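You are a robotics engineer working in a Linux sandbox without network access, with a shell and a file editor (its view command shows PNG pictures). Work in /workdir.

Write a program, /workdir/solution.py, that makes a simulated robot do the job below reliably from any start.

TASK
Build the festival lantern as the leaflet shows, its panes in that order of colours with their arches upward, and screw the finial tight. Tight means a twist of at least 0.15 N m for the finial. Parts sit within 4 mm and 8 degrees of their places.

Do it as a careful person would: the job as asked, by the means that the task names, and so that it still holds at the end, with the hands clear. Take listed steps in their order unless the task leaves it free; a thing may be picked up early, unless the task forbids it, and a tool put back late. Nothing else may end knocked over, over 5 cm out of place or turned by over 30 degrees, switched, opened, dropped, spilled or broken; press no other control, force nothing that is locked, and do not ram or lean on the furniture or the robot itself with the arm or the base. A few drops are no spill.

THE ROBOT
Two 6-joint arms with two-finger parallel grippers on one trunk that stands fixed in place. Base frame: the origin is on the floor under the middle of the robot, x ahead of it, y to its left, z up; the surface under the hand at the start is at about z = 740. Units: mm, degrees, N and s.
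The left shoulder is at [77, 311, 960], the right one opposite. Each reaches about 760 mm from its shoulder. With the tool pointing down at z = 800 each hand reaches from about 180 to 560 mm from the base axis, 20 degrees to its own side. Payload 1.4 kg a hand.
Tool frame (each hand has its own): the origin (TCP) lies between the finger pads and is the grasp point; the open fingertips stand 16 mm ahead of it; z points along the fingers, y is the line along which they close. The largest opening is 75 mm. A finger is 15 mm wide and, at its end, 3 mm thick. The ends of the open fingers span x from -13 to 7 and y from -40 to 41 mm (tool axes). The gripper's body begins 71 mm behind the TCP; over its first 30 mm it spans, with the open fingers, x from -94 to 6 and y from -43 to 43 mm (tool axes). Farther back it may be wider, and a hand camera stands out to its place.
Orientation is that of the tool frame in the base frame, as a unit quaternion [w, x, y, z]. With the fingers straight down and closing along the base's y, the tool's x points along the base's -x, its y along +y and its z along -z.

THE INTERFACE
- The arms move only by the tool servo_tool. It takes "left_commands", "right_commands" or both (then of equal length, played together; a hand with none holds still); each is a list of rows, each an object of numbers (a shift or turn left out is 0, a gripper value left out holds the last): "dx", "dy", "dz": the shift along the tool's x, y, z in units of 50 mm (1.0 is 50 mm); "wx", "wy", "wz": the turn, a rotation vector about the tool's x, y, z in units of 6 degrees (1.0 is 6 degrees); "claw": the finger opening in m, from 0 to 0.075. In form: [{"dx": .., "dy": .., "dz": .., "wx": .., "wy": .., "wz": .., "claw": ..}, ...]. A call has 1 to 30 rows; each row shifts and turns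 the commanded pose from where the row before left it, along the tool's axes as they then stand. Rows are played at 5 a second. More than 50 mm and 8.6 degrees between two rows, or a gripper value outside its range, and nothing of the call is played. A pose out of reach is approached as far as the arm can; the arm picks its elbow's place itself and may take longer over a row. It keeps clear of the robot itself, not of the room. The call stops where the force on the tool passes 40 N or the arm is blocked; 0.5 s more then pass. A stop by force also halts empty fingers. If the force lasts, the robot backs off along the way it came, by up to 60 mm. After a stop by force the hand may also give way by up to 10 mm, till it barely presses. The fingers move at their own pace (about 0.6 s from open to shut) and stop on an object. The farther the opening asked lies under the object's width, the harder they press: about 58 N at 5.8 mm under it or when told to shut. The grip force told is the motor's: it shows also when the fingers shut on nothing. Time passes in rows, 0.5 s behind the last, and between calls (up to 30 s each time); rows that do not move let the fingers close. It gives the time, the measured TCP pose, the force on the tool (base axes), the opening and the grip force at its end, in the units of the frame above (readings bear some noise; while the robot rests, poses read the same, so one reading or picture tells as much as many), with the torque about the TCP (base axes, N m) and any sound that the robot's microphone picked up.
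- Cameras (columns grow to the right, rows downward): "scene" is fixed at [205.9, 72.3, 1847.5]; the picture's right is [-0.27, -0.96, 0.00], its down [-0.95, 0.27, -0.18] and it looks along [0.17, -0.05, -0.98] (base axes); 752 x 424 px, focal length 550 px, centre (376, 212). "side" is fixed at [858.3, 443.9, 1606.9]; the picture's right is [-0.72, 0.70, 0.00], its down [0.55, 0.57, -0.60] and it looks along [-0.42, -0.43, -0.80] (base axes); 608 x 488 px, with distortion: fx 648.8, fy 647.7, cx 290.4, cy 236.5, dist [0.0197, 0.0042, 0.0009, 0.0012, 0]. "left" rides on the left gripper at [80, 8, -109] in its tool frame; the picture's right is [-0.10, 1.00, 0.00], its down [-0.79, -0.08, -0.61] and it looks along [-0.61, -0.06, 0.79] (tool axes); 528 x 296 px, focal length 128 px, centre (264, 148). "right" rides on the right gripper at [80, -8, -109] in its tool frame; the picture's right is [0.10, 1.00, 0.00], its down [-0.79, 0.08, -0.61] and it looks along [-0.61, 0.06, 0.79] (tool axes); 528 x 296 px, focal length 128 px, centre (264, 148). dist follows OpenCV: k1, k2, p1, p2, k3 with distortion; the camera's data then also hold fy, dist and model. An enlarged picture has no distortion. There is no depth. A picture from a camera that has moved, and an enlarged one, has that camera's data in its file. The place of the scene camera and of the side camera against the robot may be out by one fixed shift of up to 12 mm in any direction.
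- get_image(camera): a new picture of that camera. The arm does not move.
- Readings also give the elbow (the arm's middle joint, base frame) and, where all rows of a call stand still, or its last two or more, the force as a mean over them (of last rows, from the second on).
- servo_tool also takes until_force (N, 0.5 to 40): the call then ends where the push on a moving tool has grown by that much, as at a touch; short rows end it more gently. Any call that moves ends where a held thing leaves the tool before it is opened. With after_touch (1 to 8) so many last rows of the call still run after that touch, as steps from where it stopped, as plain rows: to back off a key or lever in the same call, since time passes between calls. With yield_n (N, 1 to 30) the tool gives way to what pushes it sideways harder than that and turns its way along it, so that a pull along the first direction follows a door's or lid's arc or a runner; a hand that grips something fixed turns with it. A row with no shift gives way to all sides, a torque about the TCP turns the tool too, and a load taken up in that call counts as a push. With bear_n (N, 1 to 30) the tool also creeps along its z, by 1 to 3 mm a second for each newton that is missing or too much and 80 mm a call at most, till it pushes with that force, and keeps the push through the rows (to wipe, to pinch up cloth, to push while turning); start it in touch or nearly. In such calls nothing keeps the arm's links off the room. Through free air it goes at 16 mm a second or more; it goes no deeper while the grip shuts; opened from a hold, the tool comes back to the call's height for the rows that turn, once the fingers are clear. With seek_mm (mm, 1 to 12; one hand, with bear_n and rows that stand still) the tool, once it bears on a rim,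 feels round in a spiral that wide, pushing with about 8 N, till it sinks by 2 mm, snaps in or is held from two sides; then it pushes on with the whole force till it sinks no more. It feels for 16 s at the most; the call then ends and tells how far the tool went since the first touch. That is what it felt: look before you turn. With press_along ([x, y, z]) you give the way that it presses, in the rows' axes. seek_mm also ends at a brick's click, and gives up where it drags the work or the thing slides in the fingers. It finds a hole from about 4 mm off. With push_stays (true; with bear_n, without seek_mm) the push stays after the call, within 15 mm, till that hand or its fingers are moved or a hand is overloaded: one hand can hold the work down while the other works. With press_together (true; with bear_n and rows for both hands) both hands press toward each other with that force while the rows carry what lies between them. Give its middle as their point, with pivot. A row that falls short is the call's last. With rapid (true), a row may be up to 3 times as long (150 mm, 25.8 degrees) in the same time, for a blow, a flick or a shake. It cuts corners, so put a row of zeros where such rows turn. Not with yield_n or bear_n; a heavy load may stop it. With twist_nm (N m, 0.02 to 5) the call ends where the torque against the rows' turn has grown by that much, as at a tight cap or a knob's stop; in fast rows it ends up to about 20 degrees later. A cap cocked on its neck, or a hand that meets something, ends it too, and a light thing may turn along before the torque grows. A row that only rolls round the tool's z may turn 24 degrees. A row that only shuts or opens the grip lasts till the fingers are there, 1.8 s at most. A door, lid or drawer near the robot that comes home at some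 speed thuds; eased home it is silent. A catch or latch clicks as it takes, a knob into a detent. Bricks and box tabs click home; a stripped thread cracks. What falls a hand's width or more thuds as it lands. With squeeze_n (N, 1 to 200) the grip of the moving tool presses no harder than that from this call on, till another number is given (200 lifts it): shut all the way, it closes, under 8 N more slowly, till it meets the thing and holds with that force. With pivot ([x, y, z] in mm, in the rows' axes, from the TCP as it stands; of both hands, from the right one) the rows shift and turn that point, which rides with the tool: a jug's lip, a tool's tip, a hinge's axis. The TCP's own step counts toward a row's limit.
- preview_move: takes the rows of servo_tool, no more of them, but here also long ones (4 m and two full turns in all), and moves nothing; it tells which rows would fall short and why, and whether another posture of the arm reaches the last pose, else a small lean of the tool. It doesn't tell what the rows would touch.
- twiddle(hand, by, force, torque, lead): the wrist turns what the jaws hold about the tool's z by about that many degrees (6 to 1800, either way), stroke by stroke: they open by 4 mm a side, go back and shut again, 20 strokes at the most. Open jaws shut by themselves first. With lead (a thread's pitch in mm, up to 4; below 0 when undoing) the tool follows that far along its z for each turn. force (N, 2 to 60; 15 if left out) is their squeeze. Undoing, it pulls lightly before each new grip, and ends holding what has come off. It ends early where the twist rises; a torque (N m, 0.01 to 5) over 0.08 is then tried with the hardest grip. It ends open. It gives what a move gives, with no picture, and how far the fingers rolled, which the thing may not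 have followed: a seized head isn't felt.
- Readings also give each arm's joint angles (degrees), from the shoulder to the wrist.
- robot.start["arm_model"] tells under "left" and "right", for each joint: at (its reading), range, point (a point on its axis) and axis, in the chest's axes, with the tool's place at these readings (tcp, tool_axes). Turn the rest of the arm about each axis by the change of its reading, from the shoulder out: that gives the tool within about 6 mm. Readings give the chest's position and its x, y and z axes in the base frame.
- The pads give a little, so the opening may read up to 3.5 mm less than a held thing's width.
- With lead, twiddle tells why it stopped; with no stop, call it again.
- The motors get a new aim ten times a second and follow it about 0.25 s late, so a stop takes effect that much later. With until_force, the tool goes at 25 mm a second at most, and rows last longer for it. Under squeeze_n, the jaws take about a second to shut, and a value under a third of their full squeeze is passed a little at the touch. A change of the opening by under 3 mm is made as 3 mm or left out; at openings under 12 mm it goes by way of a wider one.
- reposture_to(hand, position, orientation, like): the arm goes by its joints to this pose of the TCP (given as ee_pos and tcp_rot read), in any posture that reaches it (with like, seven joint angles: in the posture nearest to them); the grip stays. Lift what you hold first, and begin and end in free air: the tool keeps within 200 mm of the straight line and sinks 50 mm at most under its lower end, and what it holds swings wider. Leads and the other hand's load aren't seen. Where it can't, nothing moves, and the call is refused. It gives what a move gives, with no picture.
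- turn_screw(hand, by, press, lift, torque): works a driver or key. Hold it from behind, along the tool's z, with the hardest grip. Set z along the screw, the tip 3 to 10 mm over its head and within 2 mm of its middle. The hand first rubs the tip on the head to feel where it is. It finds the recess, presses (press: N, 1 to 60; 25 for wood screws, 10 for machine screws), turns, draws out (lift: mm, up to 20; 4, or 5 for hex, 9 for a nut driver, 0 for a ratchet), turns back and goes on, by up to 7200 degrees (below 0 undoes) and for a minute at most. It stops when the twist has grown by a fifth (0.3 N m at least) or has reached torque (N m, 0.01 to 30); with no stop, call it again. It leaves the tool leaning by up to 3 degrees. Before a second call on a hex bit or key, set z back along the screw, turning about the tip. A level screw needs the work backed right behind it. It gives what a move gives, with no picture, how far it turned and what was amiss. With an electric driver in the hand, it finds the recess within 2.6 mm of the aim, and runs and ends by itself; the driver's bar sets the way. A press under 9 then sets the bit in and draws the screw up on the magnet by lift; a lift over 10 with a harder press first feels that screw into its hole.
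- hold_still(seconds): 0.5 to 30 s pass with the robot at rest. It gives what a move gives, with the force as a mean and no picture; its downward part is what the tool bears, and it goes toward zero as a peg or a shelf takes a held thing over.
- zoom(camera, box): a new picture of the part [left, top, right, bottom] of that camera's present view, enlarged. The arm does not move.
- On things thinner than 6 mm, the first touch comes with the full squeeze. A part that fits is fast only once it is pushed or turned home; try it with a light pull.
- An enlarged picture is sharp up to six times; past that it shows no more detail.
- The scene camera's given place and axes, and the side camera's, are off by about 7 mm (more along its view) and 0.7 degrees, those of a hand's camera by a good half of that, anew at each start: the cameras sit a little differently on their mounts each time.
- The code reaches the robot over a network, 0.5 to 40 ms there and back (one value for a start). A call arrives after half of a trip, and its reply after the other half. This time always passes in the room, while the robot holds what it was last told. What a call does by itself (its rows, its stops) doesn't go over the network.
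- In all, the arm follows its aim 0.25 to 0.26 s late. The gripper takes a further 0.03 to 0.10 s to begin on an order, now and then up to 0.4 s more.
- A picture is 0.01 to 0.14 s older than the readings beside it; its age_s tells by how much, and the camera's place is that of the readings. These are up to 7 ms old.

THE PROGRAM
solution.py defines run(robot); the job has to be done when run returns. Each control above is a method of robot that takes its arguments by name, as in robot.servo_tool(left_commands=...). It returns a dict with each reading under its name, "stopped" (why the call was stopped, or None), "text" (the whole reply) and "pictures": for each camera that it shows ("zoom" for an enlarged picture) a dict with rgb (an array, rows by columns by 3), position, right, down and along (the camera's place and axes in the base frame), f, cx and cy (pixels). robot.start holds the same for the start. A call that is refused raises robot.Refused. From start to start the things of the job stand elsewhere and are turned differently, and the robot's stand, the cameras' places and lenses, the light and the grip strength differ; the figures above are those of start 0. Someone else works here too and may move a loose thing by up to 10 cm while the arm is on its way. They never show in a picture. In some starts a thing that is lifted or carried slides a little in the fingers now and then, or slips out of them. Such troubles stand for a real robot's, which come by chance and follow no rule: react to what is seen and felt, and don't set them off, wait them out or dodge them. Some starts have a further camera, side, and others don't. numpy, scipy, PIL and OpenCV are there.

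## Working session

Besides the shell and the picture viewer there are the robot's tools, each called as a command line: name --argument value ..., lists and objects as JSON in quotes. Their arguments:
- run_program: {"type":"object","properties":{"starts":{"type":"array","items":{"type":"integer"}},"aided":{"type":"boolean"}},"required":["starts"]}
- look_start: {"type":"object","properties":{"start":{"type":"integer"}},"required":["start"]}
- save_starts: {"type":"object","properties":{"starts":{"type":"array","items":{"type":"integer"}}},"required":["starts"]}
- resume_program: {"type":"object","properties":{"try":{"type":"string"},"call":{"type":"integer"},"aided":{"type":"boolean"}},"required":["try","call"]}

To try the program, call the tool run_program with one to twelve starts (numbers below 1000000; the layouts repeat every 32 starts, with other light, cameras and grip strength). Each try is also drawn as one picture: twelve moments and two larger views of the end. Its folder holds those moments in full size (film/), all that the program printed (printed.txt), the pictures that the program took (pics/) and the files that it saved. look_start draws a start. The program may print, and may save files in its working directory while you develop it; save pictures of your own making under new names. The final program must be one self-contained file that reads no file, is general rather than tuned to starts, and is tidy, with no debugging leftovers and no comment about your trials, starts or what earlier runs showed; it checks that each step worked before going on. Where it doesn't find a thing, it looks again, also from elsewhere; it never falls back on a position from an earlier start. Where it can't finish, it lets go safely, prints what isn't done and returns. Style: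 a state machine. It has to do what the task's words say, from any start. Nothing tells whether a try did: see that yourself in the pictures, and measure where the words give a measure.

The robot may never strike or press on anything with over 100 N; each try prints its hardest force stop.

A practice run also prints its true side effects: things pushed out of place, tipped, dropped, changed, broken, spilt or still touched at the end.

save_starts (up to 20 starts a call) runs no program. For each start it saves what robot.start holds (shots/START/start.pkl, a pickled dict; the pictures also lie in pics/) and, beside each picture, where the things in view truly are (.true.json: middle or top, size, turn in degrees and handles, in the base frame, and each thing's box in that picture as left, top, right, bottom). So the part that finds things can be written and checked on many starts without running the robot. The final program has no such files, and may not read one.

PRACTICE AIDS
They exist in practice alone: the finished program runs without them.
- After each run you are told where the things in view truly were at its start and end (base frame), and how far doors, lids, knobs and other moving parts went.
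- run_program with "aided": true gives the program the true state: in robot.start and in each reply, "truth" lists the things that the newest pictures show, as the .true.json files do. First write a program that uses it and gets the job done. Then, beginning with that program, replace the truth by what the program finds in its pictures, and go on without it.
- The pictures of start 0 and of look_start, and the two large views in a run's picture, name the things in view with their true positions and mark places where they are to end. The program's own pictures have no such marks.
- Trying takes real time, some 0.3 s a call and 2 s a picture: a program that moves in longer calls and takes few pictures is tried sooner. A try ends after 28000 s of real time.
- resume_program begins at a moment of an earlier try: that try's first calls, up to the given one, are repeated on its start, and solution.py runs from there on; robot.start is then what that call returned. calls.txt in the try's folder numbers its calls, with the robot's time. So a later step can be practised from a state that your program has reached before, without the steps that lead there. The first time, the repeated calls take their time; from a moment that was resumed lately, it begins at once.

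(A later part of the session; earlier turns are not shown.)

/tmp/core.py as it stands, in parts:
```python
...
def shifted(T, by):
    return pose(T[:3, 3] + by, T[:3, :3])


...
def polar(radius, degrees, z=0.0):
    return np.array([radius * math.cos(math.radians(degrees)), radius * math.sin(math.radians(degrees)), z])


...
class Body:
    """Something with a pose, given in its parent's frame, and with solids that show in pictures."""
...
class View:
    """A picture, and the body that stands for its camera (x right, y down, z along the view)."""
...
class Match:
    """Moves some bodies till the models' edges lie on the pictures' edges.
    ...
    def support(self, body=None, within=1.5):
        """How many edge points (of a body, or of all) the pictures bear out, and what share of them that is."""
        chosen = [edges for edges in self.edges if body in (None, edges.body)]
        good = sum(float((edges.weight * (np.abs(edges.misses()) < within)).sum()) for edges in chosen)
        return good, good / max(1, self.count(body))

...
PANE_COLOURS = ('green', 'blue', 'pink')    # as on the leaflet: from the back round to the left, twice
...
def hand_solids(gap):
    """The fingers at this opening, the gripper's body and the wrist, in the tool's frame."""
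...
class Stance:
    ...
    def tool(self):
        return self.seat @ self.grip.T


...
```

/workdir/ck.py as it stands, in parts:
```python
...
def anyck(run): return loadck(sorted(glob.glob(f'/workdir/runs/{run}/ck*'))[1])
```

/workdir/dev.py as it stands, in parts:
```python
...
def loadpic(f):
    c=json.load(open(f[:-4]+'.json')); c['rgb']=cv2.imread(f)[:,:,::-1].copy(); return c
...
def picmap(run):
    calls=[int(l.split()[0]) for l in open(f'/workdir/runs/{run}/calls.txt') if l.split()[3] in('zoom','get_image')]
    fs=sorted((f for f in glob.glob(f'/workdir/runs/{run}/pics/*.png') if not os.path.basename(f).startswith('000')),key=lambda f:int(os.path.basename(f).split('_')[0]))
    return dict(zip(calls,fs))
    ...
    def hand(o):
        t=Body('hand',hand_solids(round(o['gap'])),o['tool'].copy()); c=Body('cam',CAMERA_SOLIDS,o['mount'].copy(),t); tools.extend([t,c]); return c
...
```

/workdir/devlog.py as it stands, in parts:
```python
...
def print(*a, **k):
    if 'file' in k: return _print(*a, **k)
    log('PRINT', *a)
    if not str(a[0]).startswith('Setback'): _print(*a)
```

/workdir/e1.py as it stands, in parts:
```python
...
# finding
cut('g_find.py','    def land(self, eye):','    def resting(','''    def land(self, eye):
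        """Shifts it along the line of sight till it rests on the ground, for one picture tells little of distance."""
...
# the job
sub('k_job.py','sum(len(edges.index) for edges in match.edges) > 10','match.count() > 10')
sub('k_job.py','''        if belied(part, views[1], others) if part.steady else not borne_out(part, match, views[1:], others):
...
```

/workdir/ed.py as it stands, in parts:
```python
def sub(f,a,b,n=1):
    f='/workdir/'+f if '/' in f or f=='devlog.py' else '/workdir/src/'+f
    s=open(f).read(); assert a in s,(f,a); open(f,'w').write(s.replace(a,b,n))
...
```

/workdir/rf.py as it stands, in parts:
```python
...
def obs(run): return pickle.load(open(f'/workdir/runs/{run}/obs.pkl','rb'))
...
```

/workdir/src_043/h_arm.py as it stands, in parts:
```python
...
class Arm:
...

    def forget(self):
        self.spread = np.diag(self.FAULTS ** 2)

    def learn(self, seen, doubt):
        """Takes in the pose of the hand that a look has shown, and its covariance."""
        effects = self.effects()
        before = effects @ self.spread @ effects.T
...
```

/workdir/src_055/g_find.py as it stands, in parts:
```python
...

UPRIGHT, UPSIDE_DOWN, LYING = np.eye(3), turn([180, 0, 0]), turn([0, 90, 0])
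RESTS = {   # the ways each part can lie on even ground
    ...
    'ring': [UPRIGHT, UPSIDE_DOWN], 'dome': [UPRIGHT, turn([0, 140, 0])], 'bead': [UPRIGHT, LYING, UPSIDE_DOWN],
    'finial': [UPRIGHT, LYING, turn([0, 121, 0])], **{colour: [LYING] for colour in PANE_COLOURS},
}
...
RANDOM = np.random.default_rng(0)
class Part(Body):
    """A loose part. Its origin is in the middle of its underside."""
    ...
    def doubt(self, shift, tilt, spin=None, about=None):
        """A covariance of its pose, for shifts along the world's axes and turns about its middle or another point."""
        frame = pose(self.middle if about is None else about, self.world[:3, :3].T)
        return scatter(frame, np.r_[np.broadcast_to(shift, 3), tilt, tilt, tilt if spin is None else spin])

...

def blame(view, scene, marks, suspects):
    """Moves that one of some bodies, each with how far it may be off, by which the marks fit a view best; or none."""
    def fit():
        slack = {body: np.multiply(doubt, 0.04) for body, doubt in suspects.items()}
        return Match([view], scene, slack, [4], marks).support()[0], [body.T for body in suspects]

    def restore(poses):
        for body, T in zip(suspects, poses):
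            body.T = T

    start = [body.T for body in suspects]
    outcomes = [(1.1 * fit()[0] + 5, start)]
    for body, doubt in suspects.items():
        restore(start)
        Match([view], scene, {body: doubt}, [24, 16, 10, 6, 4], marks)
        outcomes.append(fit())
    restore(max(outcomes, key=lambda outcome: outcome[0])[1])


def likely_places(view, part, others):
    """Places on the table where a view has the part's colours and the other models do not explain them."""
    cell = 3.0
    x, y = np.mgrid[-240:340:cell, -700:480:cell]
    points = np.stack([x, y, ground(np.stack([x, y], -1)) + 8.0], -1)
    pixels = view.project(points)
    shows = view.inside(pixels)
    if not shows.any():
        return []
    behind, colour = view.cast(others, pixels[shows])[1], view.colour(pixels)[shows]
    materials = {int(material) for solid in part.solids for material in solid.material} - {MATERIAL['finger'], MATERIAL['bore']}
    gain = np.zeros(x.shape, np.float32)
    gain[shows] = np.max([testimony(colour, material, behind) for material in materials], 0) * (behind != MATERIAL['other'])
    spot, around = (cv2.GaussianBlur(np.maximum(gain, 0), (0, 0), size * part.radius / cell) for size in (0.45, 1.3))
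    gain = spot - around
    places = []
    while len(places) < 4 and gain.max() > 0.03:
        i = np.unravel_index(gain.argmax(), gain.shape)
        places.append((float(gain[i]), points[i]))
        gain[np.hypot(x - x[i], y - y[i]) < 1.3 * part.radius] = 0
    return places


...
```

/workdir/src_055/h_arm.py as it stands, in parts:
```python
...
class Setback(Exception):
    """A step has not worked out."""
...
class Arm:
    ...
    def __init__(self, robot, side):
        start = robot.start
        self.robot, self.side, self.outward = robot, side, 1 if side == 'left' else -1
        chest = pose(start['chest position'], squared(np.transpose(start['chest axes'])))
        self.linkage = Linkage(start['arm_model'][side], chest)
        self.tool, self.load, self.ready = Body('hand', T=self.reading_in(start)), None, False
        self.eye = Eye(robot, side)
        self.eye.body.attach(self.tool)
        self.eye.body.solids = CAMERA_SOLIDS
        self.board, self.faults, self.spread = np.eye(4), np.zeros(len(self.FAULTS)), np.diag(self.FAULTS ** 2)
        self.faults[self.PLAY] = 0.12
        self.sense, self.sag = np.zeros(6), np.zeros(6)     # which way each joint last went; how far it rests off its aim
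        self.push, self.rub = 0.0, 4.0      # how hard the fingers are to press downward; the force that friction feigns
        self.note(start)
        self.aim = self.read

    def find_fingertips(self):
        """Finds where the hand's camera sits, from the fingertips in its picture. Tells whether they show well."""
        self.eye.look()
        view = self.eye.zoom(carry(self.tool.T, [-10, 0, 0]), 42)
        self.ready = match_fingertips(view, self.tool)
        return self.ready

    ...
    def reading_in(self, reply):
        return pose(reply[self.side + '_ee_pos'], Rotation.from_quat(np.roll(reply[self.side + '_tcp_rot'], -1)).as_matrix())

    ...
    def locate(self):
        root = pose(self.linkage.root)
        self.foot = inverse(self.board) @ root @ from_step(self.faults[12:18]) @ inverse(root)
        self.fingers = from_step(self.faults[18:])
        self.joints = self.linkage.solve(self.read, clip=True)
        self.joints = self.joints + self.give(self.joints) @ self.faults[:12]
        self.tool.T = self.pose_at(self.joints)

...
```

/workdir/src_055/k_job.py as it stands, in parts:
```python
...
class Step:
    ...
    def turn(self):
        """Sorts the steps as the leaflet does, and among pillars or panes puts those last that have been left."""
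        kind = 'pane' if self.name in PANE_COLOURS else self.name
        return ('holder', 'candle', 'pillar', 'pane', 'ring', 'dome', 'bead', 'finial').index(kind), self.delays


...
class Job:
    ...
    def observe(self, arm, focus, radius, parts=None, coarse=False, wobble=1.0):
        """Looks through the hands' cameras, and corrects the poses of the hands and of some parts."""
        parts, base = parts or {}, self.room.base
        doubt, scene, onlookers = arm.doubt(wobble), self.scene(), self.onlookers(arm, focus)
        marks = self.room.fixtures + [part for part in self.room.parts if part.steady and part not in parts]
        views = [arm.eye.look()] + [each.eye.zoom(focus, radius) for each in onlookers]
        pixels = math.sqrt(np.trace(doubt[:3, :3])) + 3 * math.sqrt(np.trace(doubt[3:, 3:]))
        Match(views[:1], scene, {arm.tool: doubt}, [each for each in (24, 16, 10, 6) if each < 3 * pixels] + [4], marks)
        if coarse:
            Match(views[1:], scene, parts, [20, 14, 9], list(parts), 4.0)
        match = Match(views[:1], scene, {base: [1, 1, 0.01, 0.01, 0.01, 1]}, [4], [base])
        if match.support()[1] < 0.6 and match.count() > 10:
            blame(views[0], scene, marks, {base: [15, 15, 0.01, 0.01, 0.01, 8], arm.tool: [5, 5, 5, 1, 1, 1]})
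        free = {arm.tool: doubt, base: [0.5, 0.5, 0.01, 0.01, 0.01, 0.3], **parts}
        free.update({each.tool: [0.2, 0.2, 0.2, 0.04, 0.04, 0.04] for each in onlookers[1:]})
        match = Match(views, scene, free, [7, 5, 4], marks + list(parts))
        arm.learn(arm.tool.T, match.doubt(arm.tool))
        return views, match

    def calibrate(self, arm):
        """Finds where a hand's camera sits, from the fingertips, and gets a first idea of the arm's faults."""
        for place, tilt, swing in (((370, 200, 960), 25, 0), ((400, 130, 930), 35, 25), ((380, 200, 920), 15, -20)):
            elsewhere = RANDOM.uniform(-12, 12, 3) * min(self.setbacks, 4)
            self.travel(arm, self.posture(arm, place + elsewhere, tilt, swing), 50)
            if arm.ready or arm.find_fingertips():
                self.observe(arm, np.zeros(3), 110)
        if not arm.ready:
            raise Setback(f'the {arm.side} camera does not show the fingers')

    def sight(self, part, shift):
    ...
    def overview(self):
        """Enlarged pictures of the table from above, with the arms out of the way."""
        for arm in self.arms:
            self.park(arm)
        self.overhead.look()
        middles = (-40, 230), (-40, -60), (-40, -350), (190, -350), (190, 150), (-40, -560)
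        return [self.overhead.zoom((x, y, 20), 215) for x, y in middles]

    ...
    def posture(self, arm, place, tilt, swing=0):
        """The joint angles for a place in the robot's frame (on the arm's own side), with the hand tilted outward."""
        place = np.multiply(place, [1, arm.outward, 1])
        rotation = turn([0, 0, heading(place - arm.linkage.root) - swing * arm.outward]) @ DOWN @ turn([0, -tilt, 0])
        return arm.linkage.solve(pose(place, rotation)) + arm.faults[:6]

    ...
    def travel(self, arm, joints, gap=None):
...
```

View /workdir/v/a.png

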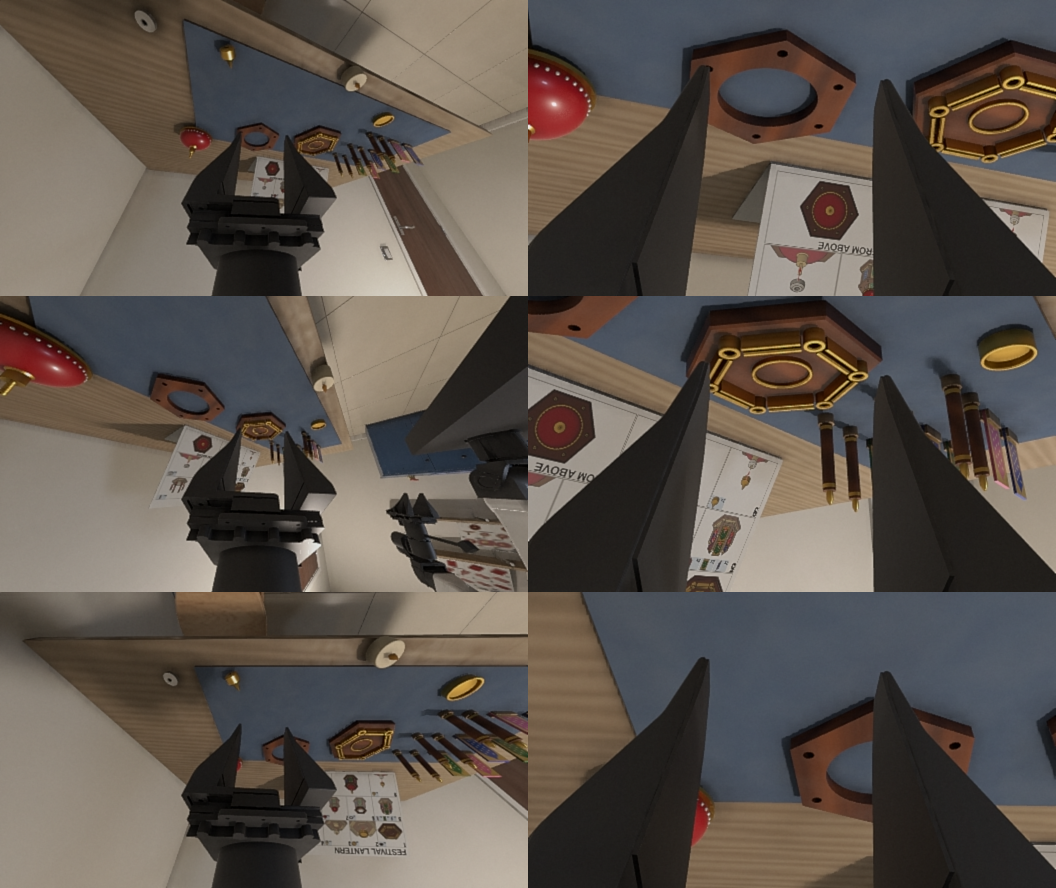

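```bash
cd /workdir && export OMP_NUM_THREADS=1 OPENBLAS_NUM_THREADS=1 && python3 - <<'E'
from ed import *
sub('g_find.py','''def blame(view, scene, marks, suspects):''','''def find_bearings(view, scene, marks, hand, doubt):
    """Moves a hand till the marks fit the view of its camera; from several first guesses if it may be far off."""
    pixels = math.sqrt(np.trace(doubt[:3, :3])) + 3 * math.sqrt(np.trace(doubt[3:, 3:]))
    searches, start, outcomes = [each for each in (24, 16, 10, 6) if each < 3 * pixels] + [4], hand.T, []
    for shift in [np.zeros(3)] + [polar(25, angle) for angle in range(0, 360, 60) if pixels > 25]:
        hand.T = shifted(start, shift)
        outcomes.append((Match([view], scene, {hand: doubt}, searches, marks).support()[0], hand.T))
    hand.T = max(outcomes, key=lambda outcome: outcome[0])[1]


def blame(view, scene, marks, suspects):''')
sub('k_job.py','''        pixels = math.sqrt(np.trace(doubt[:3, :3])) + 3 * math.sqrt(np.trace(doubt[3:, 3:]))
        Match(views[:1], scene, {arm.tool: doubt}, [each for each in (24, 16, 10, 6) if each < 3 * pixels] + [4], marks)
''','''        find_bearings(views[0], scene, marks, arm.tool, doubt)
''')
sub('k_job.py','''        for place, tilt, swing in (((370, 200, 960), 25, 0), ((400, 130, 930), 35, 25), ((380, 200, 920), 15, -20)):
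            elsewhere = RANDOM.uniform(-12, 12, 3) * min(self.setbacks, 4)
            self.travel(arm, self.posture(arm, place + elsewhere, tilt, swing), 50)
            if arm.ready or arm.find_fingertips():
                self.observe(arm, np.zeros(3), 110)
        if not arm.ready:
            raise Setback(f'the {arm.side} camera does not show the fingers')
''','''        posts, looks = (((370, 200, 960), 25, 0), ((400, 130, 930), 35, 25), ((380, 200, 920), 15, -20)), 0
        for k, (place, tilt, swing) in enumerate(posts * 4):
            elsewhere = RANDOM.uniform(-12, 12, 3) * min(k // 3 + self.setbacks, 4)
            self.travel(arm, self.posture(arm, place + elsewhere, tilt, swing), 50)
            if arm.ready or arm.find_fingertips():
                looks += self.observe(arm, np.zeros(3), 110)[1].support()[1] > 0.7
            if looks == len(posts):
                return
        if not looks:
            arm.forget()
            raise Setback(f'the {arm.side} camera does not show the fingers and the board')
''')
sub('h_arm.py','''        self.tool, self.load, self.ready = Body('hand', T=self.reading_in(start)), None, False
''','''        self.tool, self.load, self.board = Body('hand', T=self.reading_in(start)), None, np.eye(4)
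''')
sub('h_arm.py','''        self.board, self.faults, self.spread = np.eye(4), np.zeros(len(self.FAULTS)), np.diag(self.FAULTS ** 2)
        self.faults[self.PLAY] = 0.12
''','''        self.forget()
''')
sub('h_arm.py','''    def find_fingertips(self):''','''    def forget(self):
        """Starts afresh with all that looks have to tell about the arm."""
        self.ready, self.faults, self.spread = False, np.zeros(len(self.FAULTS)), np.diag(self.FAULTS ** 2)
        self.faults[self.PLAY] = 0.12

    def find_fingertips(self):''')
sub('g_find.py',"""**{colour: [LYING] for colour in PANE_COLOURS},""","""**dict.fromkeys(PANE_COLOURS, [LYING, UPRIGHT, UPSIDE_DOWN, ON_EDGE]),""")
sub('g_find.py',"""UPRIGHT, UPSIDE_DOWN, LYING = np.eye(3), turn([180, 0, 0]), turn([0, 90, 0])""","""UPRIGHT, UPSIDE_DOWN, LYING, ON_EDGE = np.eye(3), turn([180, 0, 0]), turn([0, 90, 0]), turn([90, 0, 0])""")
sub('g_find.py',"np.mgrid[-240:340:cell, -700:480:cell]","np.mgrid[-240:340:cell, -700:600:cell]")
sub('k_job.py',"(190, 150), (-40, -560)","(190, 150), (-40, -560), (-40, 460)")
E
cat > t_cal.py <<'E'
from ck import *
rng=np.random.default_rng(1)
for run in ['055_start236']+sorted(glob.glob('runs/055_start*'))[:5]:
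  run=run.replace('runs/','')
  O=[o for o in obs(run) if o['n']>0]; j=anyck(run); pm=picmap(run)
  for side in (0,1):
    a=j.arms[side]; o=next(o for o in O if o['side']==a.side); a.forget(); a.read=o['read']; a.gap=o['gap']; a.tool.solids=hand_solids(round(a.gap)); a.locate()
    j.room.base.T=np.eye(4); a.eye.body.T=o['mount']
    v=View(loadpic(pm[o['call']-1]),a.eye.body,o['bal']); parts=[Part(n,T.copy(),s) for n,T,s,_ in o['parts']]
    scene=j.room.fixtures+[j.room.leaflet]+parts+[a.tool,a.eye.body]; marks=j.room.fixtures+[p for p in parts if p.steady]
    T0=a.tool.T; d=a.doubt(); out=[]
    px=math.sqrt(np.trace(d[:3, :3])) + 3 * math.sqrt(np.trace(d[3:, 3:]))
    for e in [np.zeros(3)]+[rng.normal(0,15,3) for _ in range(3)]:
        a.tool.T=shifted(T0,e); s1=Match([v],scene,{a.tool:d},[24,16,10,6,4],marks).support()[1]
        a.tool.T=shifted(T0,e); t=time.time(); find_bearings(v,scene,marks,a.tool,d); t=time.time()-t
        s2=Match([v],scene,{a.tool:[.01]*6},[4],marks).support()[1]; out.append(f'{s1:.2f}>{s2:.2f}')
        if not e.any(): first=(a.tool.T-o['tool'])[:3,3].round()
    print(run,a.side,f'px{px:.0f}',first,out,f'{t:.1f}s',flush=True)
E
python3 t_cal.py | cut -c1-200
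```

```text
055_start236 left px39 [-0.  0. -0.] ['0.87>0.88', '0.87>0.88', '0.87>0.87', '0.87>0.87'] 1.8s
055_start236 right px39 [ -5. -22.  -1.] ['0.29>0.88', '0.18>0.88', '0.25>0.88', '0.18>0.87'] 1.7s
055_start226 left px39 [ 0.  0. -0.] ['0.90>0.90', '0.90>0.90', '0.90>0.90', '0.19>0.90'] 1.8s
055_start226 right px39 [-1. -1.  0.] ['0.88>0.88', '0.88>0.88', '0.88>0.88', '0.87>0.88'] 1.8s
055_start227 left px39 [-1.  0. -1.] ['0.87>0.87', '0.86>0.87', '0.86>0.87', '0.86>0.87'] 1.9s
055_start227 right px39 [-1. -1. -1.] ['0.77>0.77', '0.77>0.78', '0.77>0.77', '0.77>0.76'] 1.7s
055_start230 left px39 [-1.  0. -0.] ['0.86>0.87', '0.12>0.87', '0.25>0.87', '0.87>0.87'] 1.7s
055_start230 right px39 [-2. -1. -1.] ['0.79>0.80', '0.80>0.80', '0.79>0.80', '0.78>0.79'] 1.6s
055_start231 left px39 [0. 0. 0.] ['0.86>0.86', '0.86>0.86', '0.86>0.86', '0.86>0.86'] 1.8s
055_start231 right px39 [-1.  0.  0.] ['0.90>0.90', '0.90>0.90', '0.90>0.90', '0.91>0.90'] 1.8s
055_start235 left px39 [-1.  0. -0.] ['0.86>0.86', '0.86>0.86', '0.81>0.86', '0.86>0.86'] 1.6s
055_start235 right px39 [-2.  1.  1.] ['0.83>0.83', '0.84>0.83', '0.83>0.83', '0.82>0.83'] 1.7s
```

```bash
cd /workdir && ls && wc -l src/*.py && diff -r src_055 src | head -150
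```

```text
G.json
LP.pkl
__pycache__
a016.py
a016b.py
a017.py
a_fine.py
aft.py
an54.py
build.sh
bundle.py
c006.pkl
c006.py
cams.pkl
ck.py
col_006.pkl
crop.py
dev.py
devlog.py
e1.py
e2.py
e3.py
e4.py
ed.py
errm.py
explib.py
fing.py
fingfit.py
fitlog.py
fs.py
h1.py
h2.py
h3.py
h4.py
holder.pkl
kin.py
kitfit.py
lab.py
labst.py
lean.py
lean2.py
learn.py
lint.py
matc.py
mont.py
ov.py
pairs.py
pics
pix.py
plot.py
r0.py
rect.py
rel.py
rel2.py
rf.py
runs
s006.pkl
seg.py
shots
solution.py
solution_045_dev.py
src
src_034
src_043
src_045
src_048
src_049
src_051
src_052
src_054
src_055
st.py
start0
t1.py
t_bal.py
t_bead.py
t_bel.py
t_bel2.py
t_cal.py
t_drop.py
t_dry.py
t_far.py
t_find.py
t_flip.py
t_flip2.py
t_flip3.py
t_flip4.py
t_held.py
t_k.py
t_lab.py
t_lean.py
t_look.py
t_near.py
t_plan.py
t_q.py
t_ring.py
t_stroke.py
t_surv.py
t_tips.py
t_tug.py
t_wall.py
table.txt
tile.py
tr.py
v
v.sh
x1.py
x2.py
x3.py
x4.py
x5.py
x6.py
x7.py
x8.py
x9.py
x9t.py
xb.py
    22 src/a_head.py
   120 src/b2_colours.py
   118 src/b_geom.py
   154 src/c_solids.py
   196 src/d_vision.py
    86 src/e_kit.py
    56 src/f_linkage.py
   439 src/g_find.py
   280 src/h_arm.py
    85 src/i_room.py
   444 src/j_plan.py
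   824 src/k_job.py
  2824 total
diff -r src_055/g_find.py src/g_find.py
4c4
< UPRIGHT, UPSIDE_DOWN, LYING = np.eye(3), turn([180, 0, 0]), turn([0, 90, 0])
---
> UPRIGHT, UPSIDE_DOWN, LYING, ON_EDGE = np.eye(3), turn([180, 0, 0]), turn([0, 90, 0]), turn([90, 0, 0])
8c8
<     'finial': [UPRIGHT, LYING, turn([0, 121, 0])], **{colour: [LYING] for colour in PANE_COLOURS},
---
>     'finial': [UPRIGHT, LYING, turn([0, 121, 0])], **dict.fromkeys(PANE_COLOURS, [LYING, UPRIGHT, UPSIDE_DOWN, ON_EDGE]),
199a200,209
> def find_bearings(view, scene, marks, hand, doubt):
>     """Moves a hand till the marks fit the view of its camera; from several first guesses if it may be far off."""
>     pixels = math.sqrt(np.trace(doubt[:3, :3])) + 3 * math.sqrt(np.trace(doubt[3:, 3:]))
>     searches, start, outcomes = [each for each in (24, 16, 10, 6) if each < 3 * pixels] + [4], hand.T, []
>     for shift in [np.zeros(3)] + [polar(25, angle) for angle in range(0, 360, 60) if pixels > 25]:
>         hand.T = shifted(start, shift)
>         outcomes.append((Match([view], scene, {hand: doubt}, searches, marks).support()[0], hand.T))
>     hand.T = max(outcomes, key=lambda outcome: outcome[0])[1]
> 
> 
222c232
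<     x, y = np.mgrid[-240:340:cell, -700:480:cell]
---
>     x, y = np.mgrid[-240:340:cell, -700:600:cell]
diff -r src_055/h_arm.py src/h_arm.py
72c72
<         self.tool, self.load, self.ready = Body('hand', T=self.reading_in(start)), None, False
---
>         self.tool, self.load, self.board = Body('hand', T=self.reading_in(start)), None, np.eye(4)
76,77c76
<         self.board, self.faults, self.spread = np.eye(4), np.zeros(len(self.FAULTS)), np.diag(self.FAULTS ** 2)
<         self.faults[self.PLAY] = 0.12
---
>         self.forget()
81a81,85
> 
>     def forget(self):
>         """Starts afresh with all that looks have to tell about the arm."""
>         self.ready, self.faults, self.spread = False, np.zeros(len(self.FAULTS)), np.diag(self.FAULTS ** 2)
>         self.faults[self.PLAY] = 0.12
diff -r src_055/k_job.py src/k_job.py
93,94c93
<         pixels = math.sqrt(np.trace(doubt[:3, :3])) + 3 * math.sqrt(np.trace(doubt[3:, 3:]))
<         Match(views[:1], scene, {arm.tool: doubt}, [each for each in (24, 16, 10, 6) if each < 3 * pixels] + [4], marks)
---
>         find_bearings(views[0], scene, marks, arm.tool, doubt)
108,109c107,109
<         for place, tilt, swing in (((370, 200, 960), 25, 0), ((400, 130, 930), 35, 25), ((380, 200, 920), 15, -20)):
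<             elsewhere = RANDOM.uniform(-12, 12, 3) * min(self.setbacks, 4)
---
>         posts, looks = (((370, 200, 960), 25, 0), ((400, 130, 930), 35, 25), ((380, 200, 920), 15, -20)), 0
>         for k, (place, tilt, swing) in enumerate(posts * 4):
>             elsewhere = RANDOM.uniform(-12, 12, 3) * min(k // 3 + self.setbacks, 4)
112,114c112,117
<                 self.observe(arm, np.zeros(3), 110)
<         if not arm.ready:
<             raise Setback(f'the {arm.side} camera does not show the fingers')
---
>                 looks += self.observe(arm, np.zeros(3), 110)[1].support()[1] > 0.7
>             if looks == len(posts):
>                 return
>         if not looks:
>             arm.forget()
>             raise Setback(f'the {arm.side} camera does not show the fingers and the board')
172c175
<         middles = (-40, 230), (-40, -60), (-40, -350), (190, -350), (190, 150), (-40, -560)
---
>         middles = (-40, 230), (-40, -60), (-40, -350), (190, -350), (190, 150), (-40, -560), (-40, 460)
```

```bash
cd /workdir && cat rf.py && cat ed.py && cat build.sh
```

```text
from dev import *
# replay of FIND entries
@functools.cache
def obs(run): return pickle.load(open(f'/workdir/runs/{run}/obs.pkl','rb'))
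def entry(run,call,kind=None):
    O=obs(run); return next(k for k,o in enumerate(O) if o['n']==-1 and o['call']==call and (kind is None or o['find']==kind))
def setup(run,k):
    O=obs(run); o=O[k]; F=fixtures(); F[2].T=o['base']
    leaf=Body('leaflet', [Hull(np.r_[LEAFLET, LEAFLET * [0, 1, 0] + [150, 0, 0]], 'other')], o['leaf'])
    others=F+[leaf]+[Part(n,T.copy()) for n,T in o['parts']]; p=Part(o['name'],o['T0'].copy()); pm=picmap(run); n=len(o['cams'])
    if o['find']=='find_near':
        prev=[q for q in O[:k] if q['n']>0][-n:]; fs=[pm[q['call']-len(q['cams'])+2] for q in prev]
    else: fs=[pm[c] for c in sorted(c for c in pm if c<=o['call'])[-n:]]
    vs=[View(loadpic(f),Body('c',T=T.copy()),b) for f,T,b in zip(fs,o['camT'],o['bals'])]
    return o,vs,p,others
def desc(p): return f'c{p.centre.round(1)} ax{p.T[:3,2].round(2)}'
if __name__=='__main__':
    run=sys.argv[1]; o,vs,p,others=setup(run,entry(run,int(sys.argv[2]),'find_near')); ims=[]
    print('run gave',o['ok'],carry(o['T'],p.middle),o['T'][:3,2])
    c=likely_poses(vs,p,others,p.centre,22,[p.T]); C=[v.camera.T.copy() for v in vs]
    for s,T in [(0,p.T)]+c:
        p.T=T; a=desc(p); sc,p.T,per=settle(vs,p,others,vs[1:]); m=Match(vs,others+[p],{p:[.01]*6},[4],[p],3.0)
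        print(f'{s:.0f}',a,'->',desc(p),f'{sc:.0f}',per,'ev',np.round(evidence(vs,p,others,110)),'sup',np.round(m.support(p,2),2),f'h{p.height_over_ground(p.T):.1f}')
        ims+= [overlay(v,others+[p],1,only=[p]) for v in vs]
    sheet(ims,len(vs)*(2 if len(vs)==1 else 1),'v/a.png')
def sub(f,a,b,n=1):
    f='/workdir/'+f if '/' in f or f=='devlog.py' else '/workdir/src/'+f
    s=open(f).read(); assert a in s,(f,a); open(f,'w').write(s.replace(a,b,n))
def cut(f,a,b,new):
    f='/workdir/'+f if '/' in f or f=='devlog.py' else '/workdir/src/'+f
    s=open(f).read(); i=s.index(a); j=s.index(b,i) if b else len(s); open(f,'w').write(s[:i]+new+s[j:])
#!/bin/bash
# build.sh [extra files | checkpoint.pkl]: dev build ; build.sh final : final build
cd /workdir
if [ "$1" = final ]; then cat $(ls src/*.py | LC_ALL=C sort) > solution.py; else
cat $(ls src/*.py | LC_ALL=C sort) devlog.py > solution.py
for f in "$@"; do case $f in *.pkl) echo "_CK = '$(base64 -w0 $f)'" >> solution.py;; *) cat $f >> solution.py;; esac; done
fi
python3 -m py_compile solution.py && wc -l solution.py
```

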